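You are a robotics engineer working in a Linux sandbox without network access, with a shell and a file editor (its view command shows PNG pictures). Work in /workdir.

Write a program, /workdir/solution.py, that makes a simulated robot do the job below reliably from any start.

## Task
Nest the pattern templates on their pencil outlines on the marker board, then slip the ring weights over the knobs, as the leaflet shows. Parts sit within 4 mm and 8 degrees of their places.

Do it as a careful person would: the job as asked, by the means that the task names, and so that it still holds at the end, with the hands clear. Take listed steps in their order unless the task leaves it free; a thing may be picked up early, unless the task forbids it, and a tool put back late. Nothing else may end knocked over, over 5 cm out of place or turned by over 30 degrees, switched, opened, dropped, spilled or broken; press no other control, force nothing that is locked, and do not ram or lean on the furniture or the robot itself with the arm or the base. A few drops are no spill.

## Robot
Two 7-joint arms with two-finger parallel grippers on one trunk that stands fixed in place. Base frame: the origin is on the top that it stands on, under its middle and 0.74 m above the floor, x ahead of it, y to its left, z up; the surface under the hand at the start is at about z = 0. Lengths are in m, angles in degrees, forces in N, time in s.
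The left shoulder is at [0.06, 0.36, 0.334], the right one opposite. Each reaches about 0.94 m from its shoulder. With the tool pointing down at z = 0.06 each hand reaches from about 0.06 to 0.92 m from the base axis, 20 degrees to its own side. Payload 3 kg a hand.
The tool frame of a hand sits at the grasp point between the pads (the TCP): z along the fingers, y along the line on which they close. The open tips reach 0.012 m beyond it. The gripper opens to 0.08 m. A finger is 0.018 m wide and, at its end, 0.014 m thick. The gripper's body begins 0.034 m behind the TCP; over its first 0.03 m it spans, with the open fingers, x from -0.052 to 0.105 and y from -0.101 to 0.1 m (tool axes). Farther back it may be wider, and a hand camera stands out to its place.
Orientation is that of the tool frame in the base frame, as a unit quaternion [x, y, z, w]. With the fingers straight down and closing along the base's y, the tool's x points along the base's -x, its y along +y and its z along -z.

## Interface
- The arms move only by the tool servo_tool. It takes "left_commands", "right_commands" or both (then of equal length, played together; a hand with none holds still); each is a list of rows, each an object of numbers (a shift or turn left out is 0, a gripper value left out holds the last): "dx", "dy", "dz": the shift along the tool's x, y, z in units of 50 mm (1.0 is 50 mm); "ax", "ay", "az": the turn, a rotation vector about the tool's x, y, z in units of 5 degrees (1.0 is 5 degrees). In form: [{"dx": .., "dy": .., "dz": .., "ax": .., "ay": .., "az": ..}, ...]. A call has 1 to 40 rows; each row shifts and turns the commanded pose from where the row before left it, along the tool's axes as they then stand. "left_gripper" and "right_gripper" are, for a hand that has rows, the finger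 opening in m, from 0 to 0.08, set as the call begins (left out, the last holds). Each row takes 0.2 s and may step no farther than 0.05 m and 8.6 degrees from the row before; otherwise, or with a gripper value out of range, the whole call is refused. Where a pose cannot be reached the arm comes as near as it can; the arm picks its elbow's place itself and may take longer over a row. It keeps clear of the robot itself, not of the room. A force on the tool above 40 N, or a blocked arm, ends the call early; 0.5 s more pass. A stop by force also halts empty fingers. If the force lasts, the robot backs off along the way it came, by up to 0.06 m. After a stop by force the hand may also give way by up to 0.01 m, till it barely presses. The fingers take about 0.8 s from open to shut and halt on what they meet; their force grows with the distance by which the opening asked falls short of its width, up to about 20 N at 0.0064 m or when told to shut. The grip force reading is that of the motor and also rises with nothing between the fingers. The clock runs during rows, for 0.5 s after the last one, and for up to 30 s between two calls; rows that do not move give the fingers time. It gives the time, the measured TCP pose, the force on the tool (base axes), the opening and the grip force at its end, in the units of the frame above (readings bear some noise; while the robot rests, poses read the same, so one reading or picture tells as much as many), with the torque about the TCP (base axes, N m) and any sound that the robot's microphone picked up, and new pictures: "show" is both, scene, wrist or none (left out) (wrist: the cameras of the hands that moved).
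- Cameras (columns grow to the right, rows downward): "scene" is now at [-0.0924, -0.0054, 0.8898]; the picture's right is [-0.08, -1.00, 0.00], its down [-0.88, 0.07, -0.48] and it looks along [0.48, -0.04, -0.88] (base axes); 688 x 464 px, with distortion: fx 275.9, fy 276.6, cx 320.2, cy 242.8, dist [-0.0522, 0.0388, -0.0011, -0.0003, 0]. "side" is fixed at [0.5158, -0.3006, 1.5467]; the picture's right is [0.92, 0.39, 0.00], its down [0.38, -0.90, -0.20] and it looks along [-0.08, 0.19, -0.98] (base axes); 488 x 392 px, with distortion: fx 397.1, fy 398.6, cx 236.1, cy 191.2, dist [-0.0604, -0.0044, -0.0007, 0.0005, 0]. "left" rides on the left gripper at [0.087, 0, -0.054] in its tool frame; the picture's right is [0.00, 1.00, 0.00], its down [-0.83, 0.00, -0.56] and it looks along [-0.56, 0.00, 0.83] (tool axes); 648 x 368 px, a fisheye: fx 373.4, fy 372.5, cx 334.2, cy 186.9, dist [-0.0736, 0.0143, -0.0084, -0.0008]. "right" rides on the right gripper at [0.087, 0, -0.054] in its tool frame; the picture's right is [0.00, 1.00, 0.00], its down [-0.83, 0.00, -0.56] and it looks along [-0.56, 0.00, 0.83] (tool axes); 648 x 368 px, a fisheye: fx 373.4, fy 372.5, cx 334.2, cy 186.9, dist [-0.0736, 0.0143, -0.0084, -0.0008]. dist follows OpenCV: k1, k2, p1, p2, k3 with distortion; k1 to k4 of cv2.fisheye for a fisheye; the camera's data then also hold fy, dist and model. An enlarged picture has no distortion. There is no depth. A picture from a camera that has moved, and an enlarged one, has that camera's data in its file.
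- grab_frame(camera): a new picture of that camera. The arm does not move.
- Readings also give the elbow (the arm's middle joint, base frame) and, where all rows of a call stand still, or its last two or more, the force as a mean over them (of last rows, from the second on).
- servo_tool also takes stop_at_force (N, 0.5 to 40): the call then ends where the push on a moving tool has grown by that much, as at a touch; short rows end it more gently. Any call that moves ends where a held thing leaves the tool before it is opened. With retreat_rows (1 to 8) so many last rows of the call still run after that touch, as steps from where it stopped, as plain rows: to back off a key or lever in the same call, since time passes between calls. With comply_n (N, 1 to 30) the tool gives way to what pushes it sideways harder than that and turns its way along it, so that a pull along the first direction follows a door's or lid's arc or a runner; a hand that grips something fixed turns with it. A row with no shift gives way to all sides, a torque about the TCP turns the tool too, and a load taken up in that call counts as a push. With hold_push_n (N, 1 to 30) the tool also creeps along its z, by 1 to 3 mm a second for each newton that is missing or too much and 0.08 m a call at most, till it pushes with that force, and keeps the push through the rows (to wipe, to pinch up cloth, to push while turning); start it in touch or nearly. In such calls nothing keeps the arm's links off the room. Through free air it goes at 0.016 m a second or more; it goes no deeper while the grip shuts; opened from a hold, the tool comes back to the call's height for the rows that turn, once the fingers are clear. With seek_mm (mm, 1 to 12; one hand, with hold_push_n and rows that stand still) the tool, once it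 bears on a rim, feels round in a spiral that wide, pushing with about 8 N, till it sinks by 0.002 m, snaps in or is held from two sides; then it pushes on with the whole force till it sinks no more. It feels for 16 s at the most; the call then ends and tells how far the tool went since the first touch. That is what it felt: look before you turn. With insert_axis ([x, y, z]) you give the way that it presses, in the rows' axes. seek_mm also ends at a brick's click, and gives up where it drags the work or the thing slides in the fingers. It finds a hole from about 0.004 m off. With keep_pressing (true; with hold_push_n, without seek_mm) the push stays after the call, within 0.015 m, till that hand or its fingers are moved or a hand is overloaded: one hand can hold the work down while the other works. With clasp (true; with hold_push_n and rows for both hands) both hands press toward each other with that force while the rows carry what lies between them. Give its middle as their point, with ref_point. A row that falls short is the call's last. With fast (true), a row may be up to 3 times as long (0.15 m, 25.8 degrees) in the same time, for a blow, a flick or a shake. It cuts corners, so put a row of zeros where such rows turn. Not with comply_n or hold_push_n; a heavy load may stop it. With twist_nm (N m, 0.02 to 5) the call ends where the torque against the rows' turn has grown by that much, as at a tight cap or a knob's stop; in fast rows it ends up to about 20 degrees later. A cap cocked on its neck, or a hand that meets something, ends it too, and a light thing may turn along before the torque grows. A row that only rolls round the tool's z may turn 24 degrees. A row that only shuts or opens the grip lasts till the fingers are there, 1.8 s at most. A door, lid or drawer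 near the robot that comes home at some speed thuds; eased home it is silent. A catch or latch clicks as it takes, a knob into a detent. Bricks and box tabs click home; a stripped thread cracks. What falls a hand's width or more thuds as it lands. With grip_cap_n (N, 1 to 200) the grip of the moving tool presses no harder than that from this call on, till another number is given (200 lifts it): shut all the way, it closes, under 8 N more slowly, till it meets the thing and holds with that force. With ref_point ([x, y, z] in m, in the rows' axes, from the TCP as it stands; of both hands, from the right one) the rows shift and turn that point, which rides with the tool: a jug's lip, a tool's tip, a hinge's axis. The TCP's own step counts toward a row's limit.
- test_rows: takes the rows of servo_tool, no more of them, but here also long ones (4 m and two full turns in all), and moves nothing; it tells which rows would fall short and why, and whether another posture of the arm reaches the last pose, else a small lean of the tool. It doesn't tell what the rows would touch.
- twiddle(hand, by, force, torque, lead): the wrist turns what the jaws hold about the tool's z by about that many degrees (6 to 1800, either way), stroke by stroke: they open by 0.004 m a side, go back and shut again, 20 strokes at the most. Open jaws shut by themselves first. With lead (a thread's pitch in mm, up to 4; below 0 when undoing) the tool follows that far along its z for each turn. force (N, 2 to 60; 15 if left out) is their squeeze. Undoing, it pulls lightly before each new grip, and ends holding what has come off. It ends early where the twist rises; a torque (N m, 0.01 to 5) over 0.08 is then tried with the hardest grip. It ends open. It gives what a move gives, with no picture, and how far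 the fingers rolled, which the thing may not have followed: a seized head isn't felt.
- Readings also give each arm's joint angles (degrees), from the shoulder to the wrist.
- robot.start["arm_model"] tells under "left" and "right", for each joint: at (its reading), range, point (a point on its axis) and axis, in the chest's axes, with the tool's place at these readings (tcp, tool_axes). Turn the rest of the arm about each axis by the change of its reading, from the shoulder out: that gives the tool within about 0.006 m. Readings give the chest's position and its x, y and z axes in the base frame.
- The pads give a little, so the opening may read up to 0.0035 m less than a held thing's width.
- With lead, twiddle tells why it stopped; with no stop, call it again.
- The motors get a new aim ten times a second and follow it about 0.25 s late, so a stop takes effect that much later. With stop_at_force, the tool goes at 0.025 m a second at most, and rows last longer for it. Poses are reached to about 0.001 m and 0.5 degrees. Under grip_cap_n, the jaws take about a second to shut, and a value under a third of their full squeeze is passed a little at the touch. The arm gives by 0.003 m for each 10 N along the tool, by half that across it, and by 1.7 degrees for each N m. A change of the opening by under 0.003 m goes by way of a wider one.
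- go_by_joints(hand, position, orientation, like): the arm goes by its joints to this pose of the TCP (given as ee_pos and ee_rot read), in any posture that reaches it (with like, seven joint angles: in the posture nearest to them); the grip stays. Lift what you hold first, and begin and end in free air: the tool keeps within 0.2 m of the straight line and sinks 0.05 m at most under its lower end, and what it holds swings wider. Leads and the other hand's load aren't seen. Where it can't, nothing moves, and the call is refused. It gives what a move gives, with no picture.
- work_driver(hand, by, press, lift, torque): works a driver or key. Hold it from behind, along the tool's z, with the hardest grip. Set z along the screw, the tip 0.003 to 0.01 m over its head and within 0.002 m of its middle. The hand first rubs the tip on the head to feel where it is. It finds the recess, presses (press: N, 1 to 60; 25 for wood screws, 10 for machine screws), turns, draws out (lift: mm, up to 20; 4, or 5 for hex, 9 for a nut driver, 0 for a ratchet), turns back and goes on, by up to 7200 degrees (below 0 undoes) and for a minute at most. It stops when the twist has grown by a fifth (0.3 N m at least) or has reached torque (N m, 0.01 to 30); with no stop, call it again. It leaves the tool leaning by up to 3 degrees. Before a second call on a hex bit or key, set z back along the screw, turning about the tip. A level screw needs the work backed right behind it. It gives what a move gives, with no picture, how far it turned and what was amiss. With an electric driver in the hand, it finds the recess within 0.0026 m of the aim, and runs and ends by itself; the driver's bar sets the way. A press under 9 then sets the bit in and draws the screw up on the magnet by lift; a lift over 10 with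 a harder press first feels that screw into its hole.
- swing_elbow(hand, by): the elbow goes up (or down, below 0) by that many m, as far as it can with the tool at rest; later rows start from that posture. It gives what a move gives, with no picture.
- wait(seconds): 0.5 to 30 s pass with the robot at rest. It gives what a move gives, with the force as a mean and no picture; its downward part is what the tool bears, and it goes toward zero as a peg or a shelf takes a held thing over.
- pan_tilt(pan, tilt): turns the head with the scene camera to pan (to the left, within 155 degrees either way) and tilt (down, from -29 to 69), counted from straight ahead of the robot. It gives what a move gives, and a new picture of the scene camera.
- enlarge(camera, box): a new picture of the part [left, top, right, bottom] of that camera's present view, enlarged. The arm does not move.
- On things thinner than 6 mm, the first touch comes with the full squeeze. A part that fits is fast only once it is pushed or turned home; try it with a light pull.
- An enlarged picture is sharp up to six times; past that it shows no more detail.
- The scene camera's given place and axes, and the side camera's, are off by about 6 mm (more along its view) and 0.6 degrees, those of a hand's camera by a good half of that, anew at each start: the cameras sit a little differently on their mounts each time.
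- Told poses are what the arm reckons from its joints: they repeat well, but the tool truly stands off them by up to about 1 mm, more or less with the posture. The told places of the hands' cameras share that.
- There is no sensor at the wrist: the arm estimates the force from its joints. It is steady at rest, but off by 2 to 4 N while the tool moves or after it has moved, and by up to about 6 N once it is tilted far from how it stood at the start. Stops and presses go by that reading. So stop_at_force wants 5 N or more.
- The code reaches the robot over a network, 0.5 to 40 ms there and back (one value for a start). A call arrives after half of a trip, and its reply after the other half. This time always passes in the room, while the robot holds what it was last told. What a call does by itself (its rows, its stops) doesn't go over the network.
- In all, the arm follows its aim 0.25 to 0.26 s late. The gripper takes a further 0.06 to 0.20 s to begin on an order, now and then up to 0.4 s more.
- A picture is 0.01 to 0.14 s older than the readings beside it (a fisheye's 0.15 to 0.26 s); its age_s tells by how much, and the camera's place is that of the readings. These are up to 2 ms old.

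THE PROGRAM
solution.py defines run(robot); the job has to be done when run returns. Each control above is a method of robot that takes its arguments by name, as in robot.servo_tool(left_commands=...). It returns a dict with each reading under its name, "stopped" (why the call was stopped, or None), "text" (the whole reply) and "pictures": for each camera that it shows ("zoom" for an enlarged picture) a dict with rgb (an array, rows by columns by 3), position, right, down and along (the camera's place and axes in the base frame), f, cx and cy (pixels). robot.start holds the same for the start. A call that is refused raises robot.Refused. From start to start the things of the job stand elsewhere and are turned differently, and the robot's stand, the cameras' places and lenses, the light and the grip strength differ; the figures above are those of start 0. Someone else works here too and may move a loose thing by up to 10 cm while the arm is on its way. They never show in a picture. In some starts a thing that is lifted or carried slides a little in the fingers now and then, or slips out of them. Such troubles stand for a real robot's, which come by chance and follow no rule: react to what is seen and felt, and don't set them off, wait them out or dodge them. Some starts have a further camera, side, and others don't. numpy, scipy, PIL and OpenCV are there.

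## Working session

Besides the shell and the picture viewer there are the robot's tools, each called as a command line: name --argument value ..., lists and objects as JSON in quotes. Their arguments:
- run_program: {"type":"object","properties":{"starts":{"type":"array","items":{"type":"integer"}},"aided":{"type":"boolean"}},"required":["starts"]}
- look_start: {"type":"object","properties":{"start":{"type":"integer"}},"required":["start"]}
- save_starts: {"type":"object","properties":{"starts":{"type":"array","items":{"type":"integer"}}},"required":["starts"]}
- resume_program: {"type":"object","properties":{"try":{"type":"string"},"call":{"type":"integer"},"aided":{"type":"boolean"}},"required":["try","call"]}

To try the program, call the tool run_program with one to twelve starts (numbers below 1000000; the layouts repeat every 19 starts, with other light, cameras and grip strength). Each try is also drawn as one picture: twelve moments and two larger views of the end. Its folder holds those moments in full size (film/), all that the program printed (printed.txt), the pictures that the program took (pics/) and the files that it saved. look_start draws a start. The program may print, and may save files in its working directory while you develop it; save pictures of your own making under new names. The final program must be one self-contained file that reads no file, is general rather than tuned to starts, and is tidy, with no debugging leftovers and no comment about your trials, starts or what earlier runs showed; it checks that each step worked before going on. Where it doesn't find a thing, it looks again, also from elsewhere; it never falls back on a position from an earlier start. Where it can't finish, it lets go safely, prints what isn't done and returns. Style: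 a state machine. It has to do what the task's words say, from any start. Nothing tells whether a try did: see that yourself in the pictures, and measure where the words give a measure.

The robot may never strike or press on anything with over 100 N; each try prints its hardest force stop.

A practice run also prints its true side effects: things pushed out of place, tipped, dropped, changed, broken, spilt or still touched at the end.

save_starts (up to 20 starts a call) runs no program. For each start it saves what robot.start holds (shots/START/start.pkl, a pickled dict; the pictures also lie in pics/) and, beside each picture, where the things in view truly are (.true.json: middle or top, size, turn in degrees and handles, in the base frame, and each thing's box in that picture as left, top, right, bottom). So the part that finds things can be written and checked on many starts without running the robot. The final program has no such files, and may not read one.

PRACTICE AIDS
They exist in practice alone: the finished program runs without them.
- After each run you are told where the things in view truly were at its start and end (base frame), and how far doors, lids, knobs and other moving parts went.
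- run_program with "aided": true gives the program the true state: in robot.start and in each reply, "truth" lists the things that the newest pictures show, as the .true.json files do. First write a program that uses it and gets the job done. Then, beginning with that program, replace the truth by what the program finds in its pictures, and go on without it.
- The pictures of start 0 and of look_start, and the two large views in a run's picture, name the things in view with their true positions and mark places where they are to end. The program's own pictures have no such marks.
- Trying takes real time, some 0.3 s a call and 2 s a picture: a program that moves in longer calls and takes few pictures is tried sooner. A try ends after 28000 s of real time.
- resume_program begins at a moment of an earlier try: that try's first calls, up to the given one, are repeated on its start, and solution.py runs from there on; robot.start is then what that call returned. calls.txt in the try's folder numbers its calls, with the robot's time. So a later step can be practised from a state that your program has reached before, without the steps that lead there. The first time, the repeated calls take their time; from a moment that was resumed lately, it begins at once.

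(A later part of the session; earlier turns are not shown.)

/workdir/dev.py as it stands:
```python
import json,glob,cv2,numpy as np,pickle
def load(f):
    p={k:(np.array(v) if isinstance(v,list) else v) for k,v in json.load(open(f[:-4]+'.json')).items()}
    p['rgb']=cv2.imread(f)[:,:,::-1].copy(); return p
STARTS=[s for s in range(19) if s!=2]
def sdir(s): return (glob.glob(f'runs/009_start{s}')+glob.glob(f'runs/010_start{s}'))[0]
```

```bash
cd /workdir && cat src/b_vision.py
```

```text
# ------------------------------------------------------------------------------------------ vision

CAMERA_ON_TOOL = make_pose(rot(1, -34.2 * DEG) @ rot(2, 90 * DEG), (0.087, 0, -0.054))
MAT_WARMTH, MAT_GREENNESS = -0.07, 0.22


def finger_boxes(width):
    """The fingers and the front of the gripper's body, as ranges of x, y and z in the tool frame."""
    boxes = [((-0.024, 0.024), (-0.103, 0.103), (-0.06, -0.035))]
    for sign in (1, -1):
        for inner, outer, z in ((0, 0.0145, (-0.009, 0.011)), (0.009, 0.021, (-0.018, -0.009)),
                                (0.011, 0.027, (-0.036, -0.018))):
            boxes.append(((-0.0095, 0.0095), (sign * (width / 2 + inner), sign * (width / 2 + outer)), z))
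    return boxes


class Camera:
    """A hand camera: its lens, and how it truly sits and tints compared with what is told."""

    def __init__(self, picture):
        self.lens = picture
        self.mount = np.eye(4)
        self.stretch = np.ones(2)
        self.calibrated = False
        self.tint = None

    def box_around(self, points):
        """A box of the fisheye picture whose square enlargement holds these points of the camera's frame."""
        lens = self.lens
        slopes = np.clip(points[:, :2] / np.maximum(points[:, 2:], 0.01), -1, (1, 0.65))
        middle = np.clip((slopes.min(0) + slopes.max(0)) / 2, (-1, -0.38), (1, 0.38))
        half = max(np.abs(slopes - middle).max(), 0.12)
        middle[0] = np.clip(middle[0], half - 1, 1 - half)
        ends = middle + [(-half, 0), (half, 0)]
        angle = np.arctan(np.linalg.norm(ends, axis=1, keepdims=True))
        bent = angle * (1 + sum(k * angle ** (2 * i + 2) for i, k in enumerate(lens["dist"])))
        columns, rows = (unit(ends) * bent * lens["f"] + (lens["cx"], lens["cy"])).T
        box = (columns[0], rows.mean() - 12, columns[1], rows.mean() + 12)
        return np.clip(box, 0, lens["rgb"].shape[1::-1] * 2).astype(int).tolist()

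    def wide_box(self):
        lens = self.lens
        half = np.array([0.78, 0.34]) * lens["f"]
        return [int(v) for sign in (-1, 1) for v in (lens["cx"], lens["cy"]) + sign * half]


class View:
    """An enlarged picture of a hand camera, as layers of warmth, greenness and brightness."""

    def __init__(self, picture, camera, tool_position, finger_width):
        self.camera = camera
        axes = Rotation.from_matrix(np.c_[picture["right"], picture["down"], picture["along"]]).as_matrix()
        self.tool = make_pose(axes @ CAMERA_ON_TOOL[:3, :3].T, tool_position)
        self.focal, self.centre = picture["f"], np.array([picture["cx"], picture["cy"]])
        middle = (np.array(picture["rgb"].shape[1::-1]) / 2 - self.centre) / self.focal
        self.depth = self.pose[2, 3] / max(-axes[2] @ (*middle, 1), 0.3)
        self.pixel_size = self.depth / self.focal
        red, green, blue = cv2.split(np.log(cv2.GaussianBlur(picture["rgb"].astype(np.float32), (0, 0), 0.7) + 3))
        self.layers = cv2.merge([red - blue, green - (red + blue) / 2, (red + green + blue) / 3])
        if camera.tint is None:
            mat = self.layers[(self.layers[..., 1] > 0.13) & (np.abs(self.layers[..., 0]) < 0.3)]
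            if len(mat) < 0.03 * red.size:
                raise Trouble("the table is not in view")
            camera.tint = np.median(mat, 0)[:2] - (MAT_WARMTH, MAT_GREENNESS)
        self.layers[..., :2] -= camera.tint
        self.clear = np.ones(red.shape, np.uint8)
        margin = (0.4 * MM if camera.calibrated else 8 * MM) * np.array([-1, 1])
        for box in finger_boxes(finger_width):
            self.blank(self.clear, apply(self.tool, np.array(list(product(*(np.sort(box) + margin))))))

    @property
    def pose(self):
        return self.tool @ CAMERA_ON_TOOL @ self.camera.mount

    def local(self, points):
        pose = self.pose
        return (points - pose[:3, 3]) @ pose[:3, :3] * (*self.camera.stretch, 1)

    def project(self, points):
        local = self.local(points)
        return local[..., :2] / np.maximum(local[..., 2:], 5 * MM) * self.focal + self.centre

    def blank(self, mask, points):
        """Clear the part of a mask that a convex body covers."""
        if (self.local(points)[:, 2] > 5 * MM).all():
            cv2.fillConvexPoly(mask, cv2.convexHull(np.round(self.project(points)).astype(np.int32)), 0)

    def sample(self, points, ignore=()):
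        """The layers at a grid of points, and which points are in view and not on an ignored body."""
        mask = self.clear.copy()
        for body in ignore:
            self.blank(mask, body)
        pixels = self.project(points).astype(np.float32)
        return (cv2.remap(self.layers, pixels, None, cv2.INTER_LINEAR, borderMode=cv2.BORDER_REPLICATE),
                cv2.remap(mask, pixels, None, cv2.INTER_NEAREST) > 0)

    def onto_level(self, point, z):
        """The point at this height that the camera sees in line with the given one."""
        eye = self.pose[:3, 3]
        return eye + (point - eye) * (z - eye[2]) / (point[2] - eye[2])


def likeness(colour, layers):
    """How much each sample looks like a colour, from 0 to 1."""
    warmth, greenness = layers[..., 0], layers[..., 1]
    if colour == "blue":
        return ramp(warmth, -0.22, -0.42)
    if colour == "tan":
        return ramp(warmth, 0.25, 0.4) * ramp(warmth, 1.0, 0.85)
    if colour == "orange":
        return ramp(warmth, 0.68, 0.92)
    if colour == "wood":
        return ramp(warmth, 0.15, 0.35)
    if colour == "not green":
        return 1 - likeness("green", layers)
    if colour == "green":
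        return ramp(greenness, 0.09, 0.15) * ramp(np.abs(warmth - MAT_WARMTH), 0.28, 0.18)
    return ramp(greenness, 0.16, 0.1) * ramp(np.abs(warmth), 0.38, 0.26)


class TopView:
    """A square of a plane as the views show it from above; columns run along its x, rows along its y."""

    def __init__(self, views, middle, half, cell, plane=np.eye(4), ignore=()):
        steps = np.arange(-round(half / cell), round(half / cell) + 1) * cell
        self.cell, self.plane = cell, plane
        self.points = np.stack(np.meshgrid(middle[0] + steps, middle[1] + steps), -1)
        self.samples = [view.sample(apply(plane, at_height(self.points, 0)), ignore) for view in views]
        self.seen = np.any([seen for _, seen in self.samples], 0)

    def colour(self, colour):
        maps = []
        for layers, seen in self.samples:
            like, brightness = likeness(colour, layers), np.ascontiguousarray(layers[..., 2])
            if colour == "black":
                brightness = brightness + layers[..., 1] * 2 / 3
                around = cv2.morphologyEx(brightness, cv2.MORPH_CLOSE, np.ones((round(0.07 / self.cell),) * 2))
                like = like * ramp(around - brightness, 0.3, 0.45)
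            elif colour == "white":
                mat = np.median(brightness[seen & (likeness("green", layers) > 0.9)])
                like = like * ramp(brightness - mat, 0.25, 0.5)
            maps.append(like * seen)
        return np.max(maps, 0).astype(np.float32)

    def inside(self, outline):
        corners = np.round((outline[:, :2] - self.points[0, 0]) / self.cell * 16).astype(np.int32)
        return cv2.fillPoly(np.zeros(self.seen.shape, np.uint8), [corners], 1, shift=4) > 0

    def disc(self, diameter):
        return cv2.getStructuringElement(cv2.MORPH_ELLIPSE, (round(diameter / self.cell) | 1,) * 2)

    def blobs(self, mask, least_width):
        """The points of each patch of a mask that is at least so wide."""
        mask = cv2.morphologyEx(mask.astype(np.uint8), cv2.MORPH_OPEN, self.disc(least_width))
        count, labels = cv2.connectedComponents(mask)
        return [self.points[labels == label] for label in range(1, count)]

    def match(self, outline, yaws, bands, allowed=True):
        """The best score and pose for an outline; bands are (map, from, to) by distance outside it."""
        reach = round((np.linalg.norm(outline, axis=1).max() + max(b[2] for b in bands)) / self.cell) + 2
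        best = (-np.inf, None)
        for yaw in yaws:
            corners = np.round((outline @ rot(2, yaw)[:2, :2].T / self.cell + reach) * 16).astype(np.int32)
            shape = cv2.fillPoly(np.zeros((2 * reach + 1,) * 2, np.uint8), [corners], 1, shift=4)
            outside = self.cell * (cv2.distanceTransform(1 - shape, cv2.DIST_L2, 3)
                                   - cv2.distanceTransform(shape, cv2.DIST_L2, 3) + shape)
            score = 0
            for layer, low, high in bands:
                band = ((outside >= low) & (outside <= high)).astype(np.float32)
                score = score + cv2.filter2D(layer, -1, band / band.sum(), borderType=cv2.BORDER_CONSTANT)
            score = np.where(allowed, score, -np.inf)
            peak = np.unravel_index(np.argmax(score), score.shape)
            if score[peak] > best[0]:
                best = (float(score[peak]), self.plane @ flat_pose(*self.points[peak], 0, yaw))
        return best


def solve(residuals, spreads, scale, guess=0.0):
    """Robust least squares for a change whose terms are expected to stay within their spreads."""
    change, spreads = np.zeros(len(spreads)) + guess, np.maximum(spreads, 1e-7)
    for _ in range(4):
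        error = residuals(change)
        slopes = np.stack([residuals(change + step) - error for step in np.eye(len(change)) * 1e-6], 1) / 1e-6
        weights = 1 / (1 + (error / scale) ** 2) ** 2 / max(scale, 0.8 * MM) ** 2
        change -= np.linalg.solve(slopes.T * weights @ slopes + np.diag(spreads ** -2.0),
                                  slopes.T @ (weights * error) + change / spreads ** 2)
    return change


@dataclass
class Sighting:
    """Points of a model, each seen in a plane through the camera, and how many were looked for."""
    points: np.ndarray
    planes: np.ndarray
    sought: int

    def __add__(self, other):
        return Sighting(np.vstack([self.points, other.points]), np.vstack([self.planes, other.planes]),
                        self.sought + other.sought)

    def errors(self, view, pose):
        return np.sum(view.local(apply(pose, self.points)) * self.planes, 1)

    def support(self, view, pose):
        """The share of the points in view that were seen where this pose puts them."""
        tolerance = max(0.6 * MM, 1.2 * view.pixel_size)
        return np.sum(np.abs(self.errors(view, pose)) < tolerance) / max(self.sought, 16)


class Scan:
    """Profiles of a view across the edges of a model."""
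    BLUR = 2.0

    def __init__(self, view, pose, points, normals, reach, ignore):
        self.view, self.points, self.reach = view, points, reach
        self.step = np.clip(view.pixel_size / 2, 0.12 * MM, 0.5 * MM)
        count = round((reach + 3 * MM) / self.step)
        self.offsets = np.arange(-count, count + 1) * self.step
        self.world, self.across = apply(pose, points), normals @ pose[:3, :2].T
        self.along = np.cross(pose[:3, 2], self.across)
        lines = self.world[:, None] + self.offsets[:, None] * self.across[:, None]
        strips = np.vstack([lines + shift * self.along[:, None] for shift in (-0.6 * MM, 0, 0.6 * MM)])
        layers, seen = view.sample(strips, ignore)
        self.layers, self.seen = np.mean(np.split(layers, 3), 0), np.all(np.split(seen, 3), 0)
        self.smooth = gaussian_filter1d(self.layers, self.BLUR, axis=1)
        self.slope = gaussian_filter1d(self.layers, self.BLUR, axis=1, order=1) * 3.5 * self.BLUR

    def contrast(self, darkening):
        """The strength of the edge at each sample; a step to a darker shade counts only where asked."""
        warmth, greenness, shade = np.moveaxis(self.slope, -1, 0)
        return np.sqrt(warmth ** 2 + 2 * greenness ** 2 + 0.5 * shade ** 2 * (np.reshape(darkening, (-1, 1)) | (shade > 0)))

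    def sighting(self, response, least, plates):
        """Take each profile's strongest peak of the response, the nearer the better."""
        rows = np.arange(len(response))
        wanted = self.seen[:, np.abs(self.offsets) < MM].all(1)
        wanted &= self.view.local(self.world)[:, 2] < 1.6 * self.view.depth
        wanted[wanted] = ~behind(self.view, self.world[wanted], plates)
        peaks = (response >= np.roll(response, 1, 1)) & (response >= np.roll(response, -1, 1)) & self.seen
        merit = response * peaks * np.maximum(1 - (self.offsets / self.reach) ** 2, 0) * (response > least)
        best = np.clip(np.argmax(merit, 1), 1, len(self.offsets) - 2)
        before, top, after = (response[rows, best + i] for i in (-1, 0, 1))
        offset = self.offsets[best] + self.step * (after - before) / np.maximum(4 * top - 2 * (before + after), 1e-6)
        found = self.world + offset[:, None] * self.across
        planes = unit(np.cross(self.view.local(found), self.view.local(found + self.along * MM)))
        good = wanted & (merit[rows, best] > 0)
        return Sighting(self.points[good], planes[good], int(wanted.sum()))


def inward(profiles, samples=6):
    """For each sample of the profiles, the value that lies so many samples farther in."""
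    return np.roll(profiles, samples, 1)


def behind(view, points, plates):
    """Which points the camera cannot see for one of these level plates."""
    eye, hidden = view.pose[:3, 3], np.zeros(len(points), bool)
    for plate in plates:
        share = (plate[:, 2].mean() - points[:, 2]) / (eye[2] - points[:, 2])
        crossing = (points + share[:, None] * (eye - points))[:, :2]
        near = (share > 0) & (np.abs(crossing - plate[:, :2].mean(0)) < np.ptp(plate[:, :2], axis=0)).all(1)
        hidden[near] |= distance_outside(plate[:, :2], crossing[near]) < 0.6 * MM
    return hidden


def edge_points(view, pose, outline):
    """Points along an outline, the normals there, and how wide a wall of unit height looks from the camera."""
    points, normals = border_points(outline, np.clip(np.ptp(outline) / 36, MM, 6 * MM))
    eye = np.linalg.solve(pose, view.pose)[:3, 3]
    return points, normals, np.sum((eye[:2] - points) * normals, 1) / eye[2]


def sight_rim(view, pose, outline, height, colour, reach, plates=(), ignore=()):
    """Find the silhouette of a frame or tray: the foot of the walls in view, the top of the others."""
    points, normals, walls = edge_points(view, pose, outline)
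    scan = Scan(view, pose, np.c_[points, height * (walls < 0)], normals, reach, ignore)
    like = likeness(colour, scan.smooth)
    return scan.sighting(scan.contrast(walls < 0) * inward(like) * (1 - 0.6 * inward(like, -6)), 0.07, plates)


def sight_part(view, pose, part, reach, plates, ignore):
    """Find a part's edges: its shade darkens where its top face ends, its hue changes at its silhouette."""
    kind = part.kind
    points, normals, walls = edge_points(view, pose @ part.pose, kind.outline)
    top, rim = (Scan(view, pose, apply(part.pose, np.c_[points, kind.thickness * up]), normals @ part.pose[:2, :2].T,
                     reach, ignore) for up in (np.ones(len(points)), walls < 0))
    within = (top.offsets < -MM) & top.seen & (likeness(kind.colour, top.smooth) > 0.5)
    if not within.any():
        return top.sighting(0.0 * within, 1, plates)
    paint = np.median(top.smooth[within], 0)
    spread = np.array([0.12 + 0.2 * abs(paint[0]), 0.07 + 0.03 * abs(paint[0]), 0.8 if kind.colour == "orange" else 0.5])
    face = ramp(np.linalg.norm((top.smooth - paint) / spread, axis=-1), 1.3, 0.7)
    top_hue, rim_hue = (ramp(np.linalg.norm(((scan.smooth - paint) / spread)[..., :2], axis=-1), 1.5, 0.7)
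                        for scan in (top, rim))
    if kind.colour == "black":
        rim_hue = np.maximum(rim_hue, ramp(rim.smooth[..., 2] - paint[2], 0.4, 0.1))
    wide_wall = ramp(walls * kind.thickness / top.step, 3, 8)[:, None]
    response = (np.maximum(-top.slope[..., 2], 0) * (1 - wide_wall * (1 - inward(top_hue, -4)))
                + 0.7 * rim.contrast(False) * inward(rim_hue) * (1 - 0.5 * inward(rim_hue, -6)))
    return top.sighting(response * np.minimum(inward(face), inward(face, round(2.5 * MM / top.step))), 0.04, plates)


class Pencil:
    """The pencil outlines: points on them, and how far the next line runs beside each."""

    def __init__(self):
        outlines = [Part(slot.kind, slot.pose).plate(0)[:, :2] for slot in leaflet_slots() if slot.kind is not RING]
        rows = []
        for outline in outlines:
            points, normals = border_points(outline, 5 * MM)
            gap = np.min([distance_outside(other, points) for other in outlines if other is not outline], 0)
            plain = ((gap < 3 * MM) | (gap > 5 * MM)) & (distance_outside(BOARD_INSIDE, points) < -8 * MM)
            rows.append(np.c_[points, normals, gap][plain])
        rows = np.vstack(rows)
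        self.points, self.normals, self.gaps = at_height(rows[:, :2], PAPER_Z), rows[:, 2:4], rows[:, 4]

    def sight(self, view, pose, reach, plates, ignore):
        scan = Scan(view, pose, self.points, self.normals, reach, ignore)
        blur = 2.0
        dark = np.maximum(gaussian_filter1d(scan.layers[..., 2], blur, axis=1, order=2), 0) * 3 * blur ** 2
        dark *= likeness("white", scan.layers)
        beside = np.array([np.interp(scan.offsets + gap * (gap < 3 * MM), scan.offsets, row)
                           for row, gap in zip(dark, self.gaps)])
        return scan.sighting(np.sqrt(dark * beside), 0.04, plates)


def track(view, start, sight, spreads, reaches):
    """Refine a pose by its edges, sought within shrinking reaches; gives the pose and its support."""
    change = np.zeros(6)
    for reach in reaches:
        sighting = sight(start @ nudge(change), reach)
        if len(sighting.points) < 6:
            return start, 0.0
        change = solve(lambda c: sighting.errors(view, start @ nudge(c)), spreads, reach / 2.5, change)
    return start @ nudge(change), sighting.support(view, start @ nudge(change))


# How far a pose may be from its guess, along and about its x, y and z; and the reaches to seek its edges in.
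LEVEL = (0.02, 0.02, 0, 0, 0, 20 * DEG)
NEARLY_LEVEL = (0.02, 0.02, 0.01, 0.4 * DEG, 0.4 * DEG, 20 * DEG)
STEADY = (2 * MM, 2 * MM, 0.4 * MM, 0.2 * DEG, 0.2 * DEG, 2 * DEG)
SHIFTED = (7 * MM, 7 * MM, 0.01 * MM, 0.01 * DEG, 0.01 * DEG, 12 * DEG)
PROPPED = (6 * MM, 6 * MM, 5 * MM, 14 * DEG, 14 * DEG, 12 * DEG)
GRIPPED = (0.6 * MM, 0.15 * MM, 0.2 * MM, 0.1 * DEG, 0.2 * DEG, 2 * DEG)
SLID = (3 * MM, 0.3 * MM, 4 * MM, 0.2 * DEG, 12 * DEG, 20 * DEG)
ROUGH = millimetres(18, 12, 8, 5, 3, 2, 1.2)
COARSE, FINE = ROUGH[2:], ROUGH[4:]


def best_of(results):
    return max(results, key=lambda result: result[1])


def pivot_of(view, part, spreads):
    """The frame on a part that the spreads are taken in; if it is held, y runs from finger to finger."""
    tool = np.linalg.solve(part.pose, view.tool)
    return flat_pose(0, 0, tool[2, 3], np.arctan2(-tool[0, 1], tool[1, 1])) if spreads in (GRIPPED, SLID) else np.eye(4)


def track_part(view, part, spreads, reaches, others=()):
    """Refine the pose of a part among others; gives the pose and its support."""
    kind, pivot = part.kind, pivot_of(view, part, spreads)
    plates = [other.plate() for other in others if other.kind is not RING]
    handles, model = [other.handle() for other in others], Part(kind, np.linalg.inv(pivot))

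    def sight(pose, reach):
        own = [] if kind is RING else [Part(kind, pose @ model.pose).handle()]
        return sight_part(view, pose, model, reach, plates, handles + own)

    pose, support = track(view, part.pose @ pivot, sight, np.array(spreads) * (1, 1, 1, 1, 1, kind is not RING), reaches)
    return pose @ model.pose, support


def face_share(view, part, others=()):
    """How much of what is in view of a part's top face has the part's colour."""
    kind = part.kind
    border = border_points(kind.outline, 4 * MM)[0]
    points = apply(part.pose, at_height(np.vstack([0.85 * border, 0.6 * border]), kind.thickness))
    layers, seen = view.sample(points[None], [other.handle() for other in [*others, part][:len(others) + (kind is not RING)]])
    seen = seen[0] & ~behind(view, points, [other.plate() for other in others])
    return np.sum(likeness(kind.colour, layers[0, seen]) > 0.3) / max(seen.sum(), 1)


def seek_part(view, part, spreads, others=()):
    """Find a part that is too far off for its edges to be tracked: the best of many guesses are varied again and again."""
    kind, pivot, random = part.kind, pivot_of(view, part, spreads), np.random.default_rng(0)
    points, normals = border_points(kind.outline[::1 + len(kind.outline) // 20], np.ptp(kind.outline) / 14)
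    results = []
    for breadth in (0.4, 0.7, 1.0, 1.5):
        changes = random.normal(0, spreads, (1500, 6)) * breadth
        for band in millimetres(4, 3, 2.5, 2, 1.5, 1):
            poses = part.pose @ pivot @ nudge(changes) @ np.linalg.inv(pivot)
            hidden = (np.linalg.inv(poses) @ view.pose[:, 3])[:, :2] @ normals.T < np.sum(points * normals, 1)
            inner, seen = view.sample(apply(poses, at_height(points - band * normals, kind.thickness)))
            outer, also_seen = view.sample(apply(poses, at_height(points + band * normals, 0))
                                           + kind.thickness * hidden[..., None] * poses[:, None, :3, 2])
            edge = ramp(np.linalg.norm((inner - outer) * (1, 2, 0.5), axis=-1), 0.05, 0.25)
            scores = np.where(seen & also_seen, likeness(kind.colour, inner) * edge, 0.4).mean(1)
            order = np.argsort(0.003 * np.sum((changes / spreads) ** 2, 1) - scores)
            scatter = np.minimum(0.6 * band / np.repeat([1, min(kind.radius, 0.04)], 3), np.array(spreads) / 2)
            changes = np.repeat(changes[order[:30]], 30, 0) + random.normal(0, scatter, (900, 6))
        pose, support = track_part(view, Part(kind, poses[order[0]]), spreads, FINE, others)
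        results.append((pose, support - 0.03 * breadth))
    return best_of(results)


class Board:
    """The marker board, measured by its frame, its pencil outlines and the templates on them."""

    def __init__(self):
        self.pencil, self.slots, self.pose = Pencil(), leaflet_slots(), None

    def outline(self, scale=1.0):
        return apply(self.pose, at_height(BOARD_OUTSIDE * scale, 0))

    def parts(self, pose):
        return [Part(slot.kind, pose @ slot.seat) for slot in self.slots if slot.seat is not None]

    def target(self, slot):
        """Where to aim a slot's part: a ring round the knob as that stands, a template clear of its neighbours."""
        plates = [part for part in self.parts(np.eye(4)) if part.kind is not RING]
        if slot.kind is RING:
            shifts = [(plate.pose - slot.pose)[:2, 3] for plate in plates if difference(plate.pose, slot.pose)[0] < 0.01]
            return flat_pose(*sum(shifts, np.zeros(2))) @ slot.pose

        def merit(shift):
            own = Part(slot.kind, slot.pose).plate()[:, :2] + shift
            gaps = [1.5 * MM, -distance_outside(BOARD_INSIDE, own).max()]
            for other in (plate.plate()[:, :2] for plate in plates):
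                gaps += [distance_outside(other, own).min(), distance_outside(own, other).min()]
            return min(gaps) - 0.3 * np.linalg.norm(shift)

        return flat_pose(*max(product(np.linspace(-1.2, 1.2, 9) * MM, repeat=2), key=merit)) @ slot.pose

    def sight(self, view, pose, reach, others):
        parts = self.parts(pose) + list(others)
        plates = [part.plate(z) for part in parts for z in (0.5 * MM, None)]
        handles = [part.handle() for part in parts]
        sighting = sight_rim(view, pose, BOARD_OUTSIDE, FRAME_Z, "not green", reach, plates, handles)
        if reach < 9 * MM:
            sighting += self.pencil.sight(view, pose, reach, plates, handles)
            for part in self.parts(np.eye(4)):
                if part.kind is not RING:
                    sighting += sight_part(view, pose, part, reach, plates[len(plates) - 2 * len(others):], handles)
        return sighting

    def track(self, view, pose, spreads, reaches, others=()):
        return track(view, pose, lambda p, reach: self.sight(view, p, reach, others), spreads, reaches)

    def seek(self, view, guesses):
        """The board's pose and its support, tracked from rough guesses and, if need be, from round about them."""
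        best = (None, -1.0)
        for shift, guess in product([(0, 0), *circle(0.01, 6)], guesses):
            best = best_of([best, self.track(view, flat_pose(*shift) @ guess, NEARLY_LEVEL, ROUGH)])
            if best[1] > 0.7:
                break
        return best

    def calibrate(self, views, poses):
        """Fit a camera's mount so that all its views show one level board; gives its pose and the error."""
        camera = views[0].camera
        sightings = [self.pencil.sight(view, pose, 1.2 * MM, (), ()) for view, pose in zip(views, poses)]
        board, mount, stretch = flat_pose(*poses[0][:2, 3], 0, yaw_of(poses[0])), camera.mount, camera.stretch

        def errors(change):
            camera.mount, camera.stretch = mount @ nudge(change), stretch * (1 + change[12:])
            return np.concatenate([s.errors(v, board @ nudge(change[6:12])) for v, s in zip(views, sightings)])

        for scale in millimetres(50, 1, 0.4):
            change = solve(errors, np.r_[[0.01] * 3, [DEG] * 3, LEVEL, 0.003, 0.003], scale)
            error = np.median(np.abs(errors(change)))
            board, mount, stretch = board @ nudge(change[6:12]), camera.mount, camera.stretch
        return board, error


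def find_table(top):
    """The pose of the table's middle, its x toward the far wall, and the table's half size."""
    patches = [blob for blob in top.blobs(top.colour("green") > 0.6, 0.016) if len(blob) * top.cell ** 2 > 0.004]
    if not patches:
        raise Trouble("the table is not in view")
    middle, size, angle = cv2.minAreaRect(np.vstack(patches).astype(np.float32))
    quarters = round(angle / 90)
    return flat_pose(*middle, 0, (angle - 90 * quarters) * DEG), np.roll(size, quarters) / 2


def find_board(top, on_table, begun):
    """The rough pose of the board, bare or with the job begun on it; it may still be half a turn out."""
    covering = np.max([top.colour(colour) for colour in ("white", "wood", "blue")[:3 if begun else 1]], 0)
    bands = [(covering * on_table, -0.1, -0.016), (top.colour("wood") * on_table, -0.01, 0)]
    score, pose = top.match(BOARD_OUTSIDE, np.arange(0, 180, 2) * DEG, bands)
    if score < 1.2:
        raise Trouble("the marker board is not in view")
    return pose


def find_leaflet(views, top, table, free):
    """The pose of the middle of the leaflet's front edge: first by its foot, then by its sloping face."""
    green = top.colour("green")
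    bands = [((top.colour("white") - green) * free, -0.05, 0), (green, 0.002, 0.01)]
    score, foot = top.match(LEAFLET_FOOT * (0.6, 1), yaw_of(table) + np.arange(-30, 31, 1) * DEG, bands)
    if score < 0.5:
        raise Trouble("the leaflet is not in view")
    face = TopView(views, (0, 0), 0.34, 2 * MM, foot @ make_pose(rot(1, -LEAFLET_SLOPE)))
    strip = (face.points[0, :, 0] > 0.012) & (face.points[0, :, 0] < 0.04)
    mat = face.colour("green")[:, strip].mean(1)
    covered = np.convolve(0.5 - mat, np.ones(round(np.ptp(LEAFLET_FOOT[:, 1]) / face.cell) + 1), "same")
    return foot @ flat_pose(0, face.points[covered > covered.max() - 0.5, 0, 1].mean())


def find_trays(views, top, free):
    """The outlines of the trays."""
    trays, rim, floor = [], top.colour("wood"), 1 - top.colour("green")
    for _ in range(2):
        bands = [(floor * free, -0.2, 0), (rim * free, -0.01, 0.002), (-floor * free, 0.008, 0.016)]
        score, pose = top.match(TRAY_OUTSIDE, np.arange(0, 180, 2) * DEG, bands)
        if score < 0.9:
            break
        view = min(views, key=lambda v: np.linalg.norm(v.pose[:2, 3] - pose[:2, 3]))
        outline = TRAY_OUTSIDE
        for reach in millimetres(14, 5):
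            seen = sight_rim(view, pose, outline, TRAY_RIM_Z, "wood", reach)
            change = solve(lambda c: seen.errors(view, pose @ nudge(c) @ np.diag([1 + c[6], 1 + c[7], 1, 1])),
                           np.r_[LEVEL, 0.02, 0.02], reach / 2)
            pose, outline = pose @ nudge(change), outline * (1 + change[6:])
        trays.append(apply(pose, at_height(outline, 0))[:, :2])
        free = free & ~top.inside(trays[-1])
    return trays


def recognise(view, kinds, middle, radius, others=()):
    """The part of one of these kinds that best matches what lies near a point, with its score."""
    cell = 1.5 * MM if max(kind.radius for kind in kinds) > 0.04 else MM
    best = (0.0, None)
    for kind in kinds:
        top = TopView([view], middle, radius + kind.radius + 0.03, cell, flat_pose(0, 0, 3 * MM + kind.thickness))
        taken = np.zeros_like(top.seen)
        for other in others:
            if other.kind.colour == kind.colour:
                taken |= top.inside(other.plate())
        like = top.colour(kind.colour)
        inside = np.where(top.seen, like * np.where(taken, 0.4, 1), 0.4).astype(np.float32)
        around = np.where(top.seen & ~taken, -like, -0.2).astype(np.float32)
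        yaws = np.arange(0, 360 / kind.symmetry - 5, 6) * DEG
        near = np.linalg.norm(top.points - middle[:2], axis=-1) < radius
        bands = [(inside / 2, -0.1, 0), (inside / 2, -5 * MM, 0), (around, 2 * MM, 7 * MM)]
        score, pose = top.match(kind.outline, yaws, bands, near)
        if score > best[0]:
            best = (score, Part(kind, raised(pose, -kind.thickness)))
    return best
```

```bash
cd /workdir && sed -n 325,385p src/d_job.py; cat ed.py; cat build.sh; cat vc.py
```

```text
    # ---- states: setbacks and the end

    def recover(self):
        if self.room is None:
            return State.RAISE_HANDS
        self.inspected = len(self.open_slots()) == len(self.board.slots)
        for arm in self.arms:
            arm.rest(1.0)
            holding = len(arm.load) and arm.width > self.plan.part.kind.grip_width / 2
            if len(arm.load) and not holding:
                self.loose.remove(self.plan.part)
                self.hold(None)
            if arm.tool[2, 3] < CARRY_Z + 0.015:
                arm.ease((raised(arm.tool, CARRY_Z + 0.025 - arm.tool[2, 3]), 0.008))
        if self.held is None:
            return State.SURVEY
        self.plan.slot = self.plan.goal = None
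        return State.CARRY

    def let_go(self):
        for arm in self.arms:
            if len(arm.load):
                arm.ease((raised(arm.tool, -(arm.tool @ self.held)[2, 3]), 0.003))
                arm.set_fingers(self.plan.part.kind.grip_width + FINGER_ROOM)
                self.hold(None)
            if arm.tool[2, 3] < CARRY_Z:
                arm.servo((raised(arm.tool, CARRY_Z), 0.012))
        return State.WITHDRAW

    def withdraw(self):
        if self.room:
            self.furnish()
            for arm in sorted(self.arms, key=lambda a: a.tool[2, 3]):
                self.park(arm)
        return State.DONE

    # ---- looking

    def locate_board(self, top, on_table):
        """Make sure that the board is where it was, or else find it and which way round it lies."""
        board = self.board
        for known in (True, False)[board.pose is None:]:
            guess = board.pose if known else find_board(top, on_table, len(self.open_slots()) < len(board.slots))
            arm = min(self.arms, key=lambda a: np.linalg.norm(a.tool[:3, 3] - guess[:3, 3]))
            view = arm.look(apply(guess, at_height(1.2 * BOARD_OUTSIDE, 0)))
            pose, support = board.seek(view, [guess] if known else [guess, guess @ flat_pose(0, 0, 0, np.pi)])
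            if support > 0.4:
                pose = flat_pose(*view.onto_level(pose[:3, 3], 0), yaw_of(pose))
                board.pose = guess if known and difference(pose, guess)[0] < 6 * MM and self.setbacks < 2 else pose
                return
        raise Trouble("the board's outlines are not clear")

    def scan(self, arm, own_side):
        """Bring the list of loose parts up to date with what an arm's camera shows."""
        view, room = arm.look(), self.room
        top = TopView([view], room.table[:2, 3], room.half_size.max(), 2.5 * MM, flat_pose(0, 0, 8 * MM),
                      [room.leaflet_corners()])
        area = top.inside(room.table_outline()) & (room.fixtures_gap(at_height(top.points, 0)) > 0)
        if own_side:
            area &= (top.points[..., 1] - (arm.tool[1, 3] + arm.other.tool[1, 3]) / 2) * arm.shoulder[1] > -0.01
        for colour, size in (("blue", 0.03), ("tan", 0.045), ("orange", 0.02), ("black", 0.04)):
def sub(f,*pairs):
    p='/workdir/src/'+{'a':'a_model','b':'b_vision','c':'c_motion','d':'d_job','z':'z_dev'}[f]+'.py'; s=open(p).read()
    for a,b in zip(pairs[::2],pairs[1::2]):
        assert s.count(a)==1,(s.count(a),a)
        s=s.replace(a,b)
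    open(p,'w').write(s)
def between(f,a,b,new):
    p='/workdir/src/'+{'a':'a_model','b':'b_vision','c':'c_motion','d':'d_job','z':'z_dev'}[f]+'.py'; s=open(p).read()
    assert s.count(a)==1,(s.count(a),a)
    i=s.index(a); j=s.index(b,i) if b else len(s)
    open(p,'w').write(s[:i]+new+s[j:])
#!/bin/bash
cd /workdir
files="src/a_model.py src/b_vision.py src/c_motion.py src/d_job.py"
python3 - $files <<'P' > core.py
import sys
print("\n\n".join(open(f).read() for f in sys.argv[1:]),end="")
P
if [ "$1" = dev ]; then (cat core.py; echo; echo; cat src/z_dev.py $2) > solution.py; else cp core.py solution.py; fi
python3 -c "import solution" && wc -l solution.py
# vision cases: load & draw
import sys,pickle,glob,os
import core
from core import *
from dev import load
np.set_printoptions(precision=2,suppress=True,linewidth=170)
KN={k.name:k for k in KINDS}
def p6(T): return np.r_[T[:3,3]*1000,np.degrees(Rotation.from_matrix(T[:3,:3]).as_euler('ZYX'))[::-1]]
def rel(a,b): return p6(np.linalg.solve(a,b))
def P(x): return Part(KN[x[0]],x[1])
_B=Board()
class Run:
    def __init__(s,d):
        s.d=d if os.path.exists(d) else 'runs/'+d.replace('_','_start'); s.start,s.rec,s.cases=pickle.load(open(s.d+'/rec.pkl','rb'))
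        s.ok=[r for r in s.rec if not isinstance(r[2],str)]
        ns=[i+1 for i,r in enumerate(s.ok) if r[0]=='enlarge']
        s.files=dict(zip(ns,sorted(glob.glob(s.d+'/pics/*_zoom.png'),key=lambda f:int(os.path.basename(f).split('_')[0]))))
    def pic(s,n): return load(s.files[n])
    def view(s,c):
        side=s.ok[c['n']-1][1]['camera']
        cam=Camera(s.start['pictures'][side]); cam.mount,cam.stretch,cam.tint,cam.calibrated=c['mount'],c['stretch'],c['tint'],c['cal']
        p=s.pic(c['n']); v=View(p,cam,c['at'],c['w']); v.rgb=p['rgb']; v.side=side; return v
LAST={}
_tr=core.track
def _track(view,pose,sight,spreads,reaches):
    def s2(p,r):
        LAST['s']=x=sight(p,r); return x
    r=_tr(view,pose,s2,spreads,reaches); LAST["p"]=r[0]; return r
core.track=_track
def draw(v,pose,im=None,S=2,outl=None):
    pose=LAST["p"]
    if im is None: im=cv2.resize(v.rgb[:,:,::-1],None,fx=S,fy=S,interpolation=cv2.INTER_CUBIC); m=cv2.resize(v.clear,None,fx=S,fy=S); cv2.drawContours(im,cv2.findContours(m,cv2.RETR_LIST,1)[0],-1,(255,0,255),1)
    s=LAST['s']; e=s.errors(v,pose)
    for u,x in zip((v.project(apply(pose,s.points))+.5)*S-.5,e):
        cv2.circle(im,tuple(np.round(u*16).astype(int)),28,(0,255,0) if abs(x)<max(.0006,1.2*v.pixel_size) else (0,0,255),-1,cv2.LINE_AA,4)
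    if outl is not None: cv2.polylines(im,[np.round(((v.project(outl)+.5)*S-.5)*16).astype(np.int32)],True,(255,255,0),1,cv2.LINE_AA,4)
    return im
def redo(R,c,v=None):
    v=v or R.view(c); a=c['args']
    if c['what']=='board':
        for sl,x in zip(_B.slots,a[4]): sl.seat=x
        return v,*_B.track(v,a[0],a[1],a[2],[P(x) for x in a[3]])
    if c['what']=='seek':
        p,s=seek_part(v,P(a[0]),a[1],[P(x) for x in a[2]]); track_part(v,Part(KN[a[0][0]],p),GRIPPED,FINE[-1:]); return v,p,s
    if c['what']=='part': return v,*track_part(v,P(a[0]),a[1],a[2],[P(x) for x in a[3]])
def montage(ims,cols,w,out='/tmp/a.png'):
    ims=[cv2.resize(i,(w,w),interpolation=cv2.INTER_AREA) for i in ims]
    while len(ims)%cols: ims.append(ims[0]*0)
    cv2.imwrite(out,np.vstack([np.hstack(ims[i:i+cols]) for i in range(0,len(ims),cols)]))
if __name__=='__main__':
    ims=[]
    for a in sys.argv[1:]:
        if '_' in a: R=Run(a); continue
        n=int(a); im=None; best={}
        for c in R.cases:
            if c['n']==n and c['what']!='rec':
                key=(c['args'][0][0],tuple(np.round(c['args'][0][1][:2,3],2)) if c['state']=='INSPECT' else 0) if c['what']!='board' else 0
                if key not in best or c['args'][-1]>best[key]['args'][-1]: best[key]=c
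        for c in best.values():
            v,p,sup=redo(R,c); print(n,c['what'],round(sup,2),len(LAST['s'].points),LAST['s'].sought,p6(p))
            im=draw(v,p,im,outl=Part(KN[c['args'][0][0]],p).plate() if c['what']!='board' else None)
        if im is None: im=cv2.resize(R.pic(n)['rgb'][:,:,::-1],None,fx=2,fy=2)
        cv2.putText(im,f'{R.d[5:]} {n}',(5,40),0,1.2,(0,0,255),2); ims.append(im)
    k=len(ims); cols=1 if k==1 else 2 if k<=4 else 3 if k<=9 else 4
    montage(ims,cols,{1:700,2:500,3:400,4:320}[cols])
```

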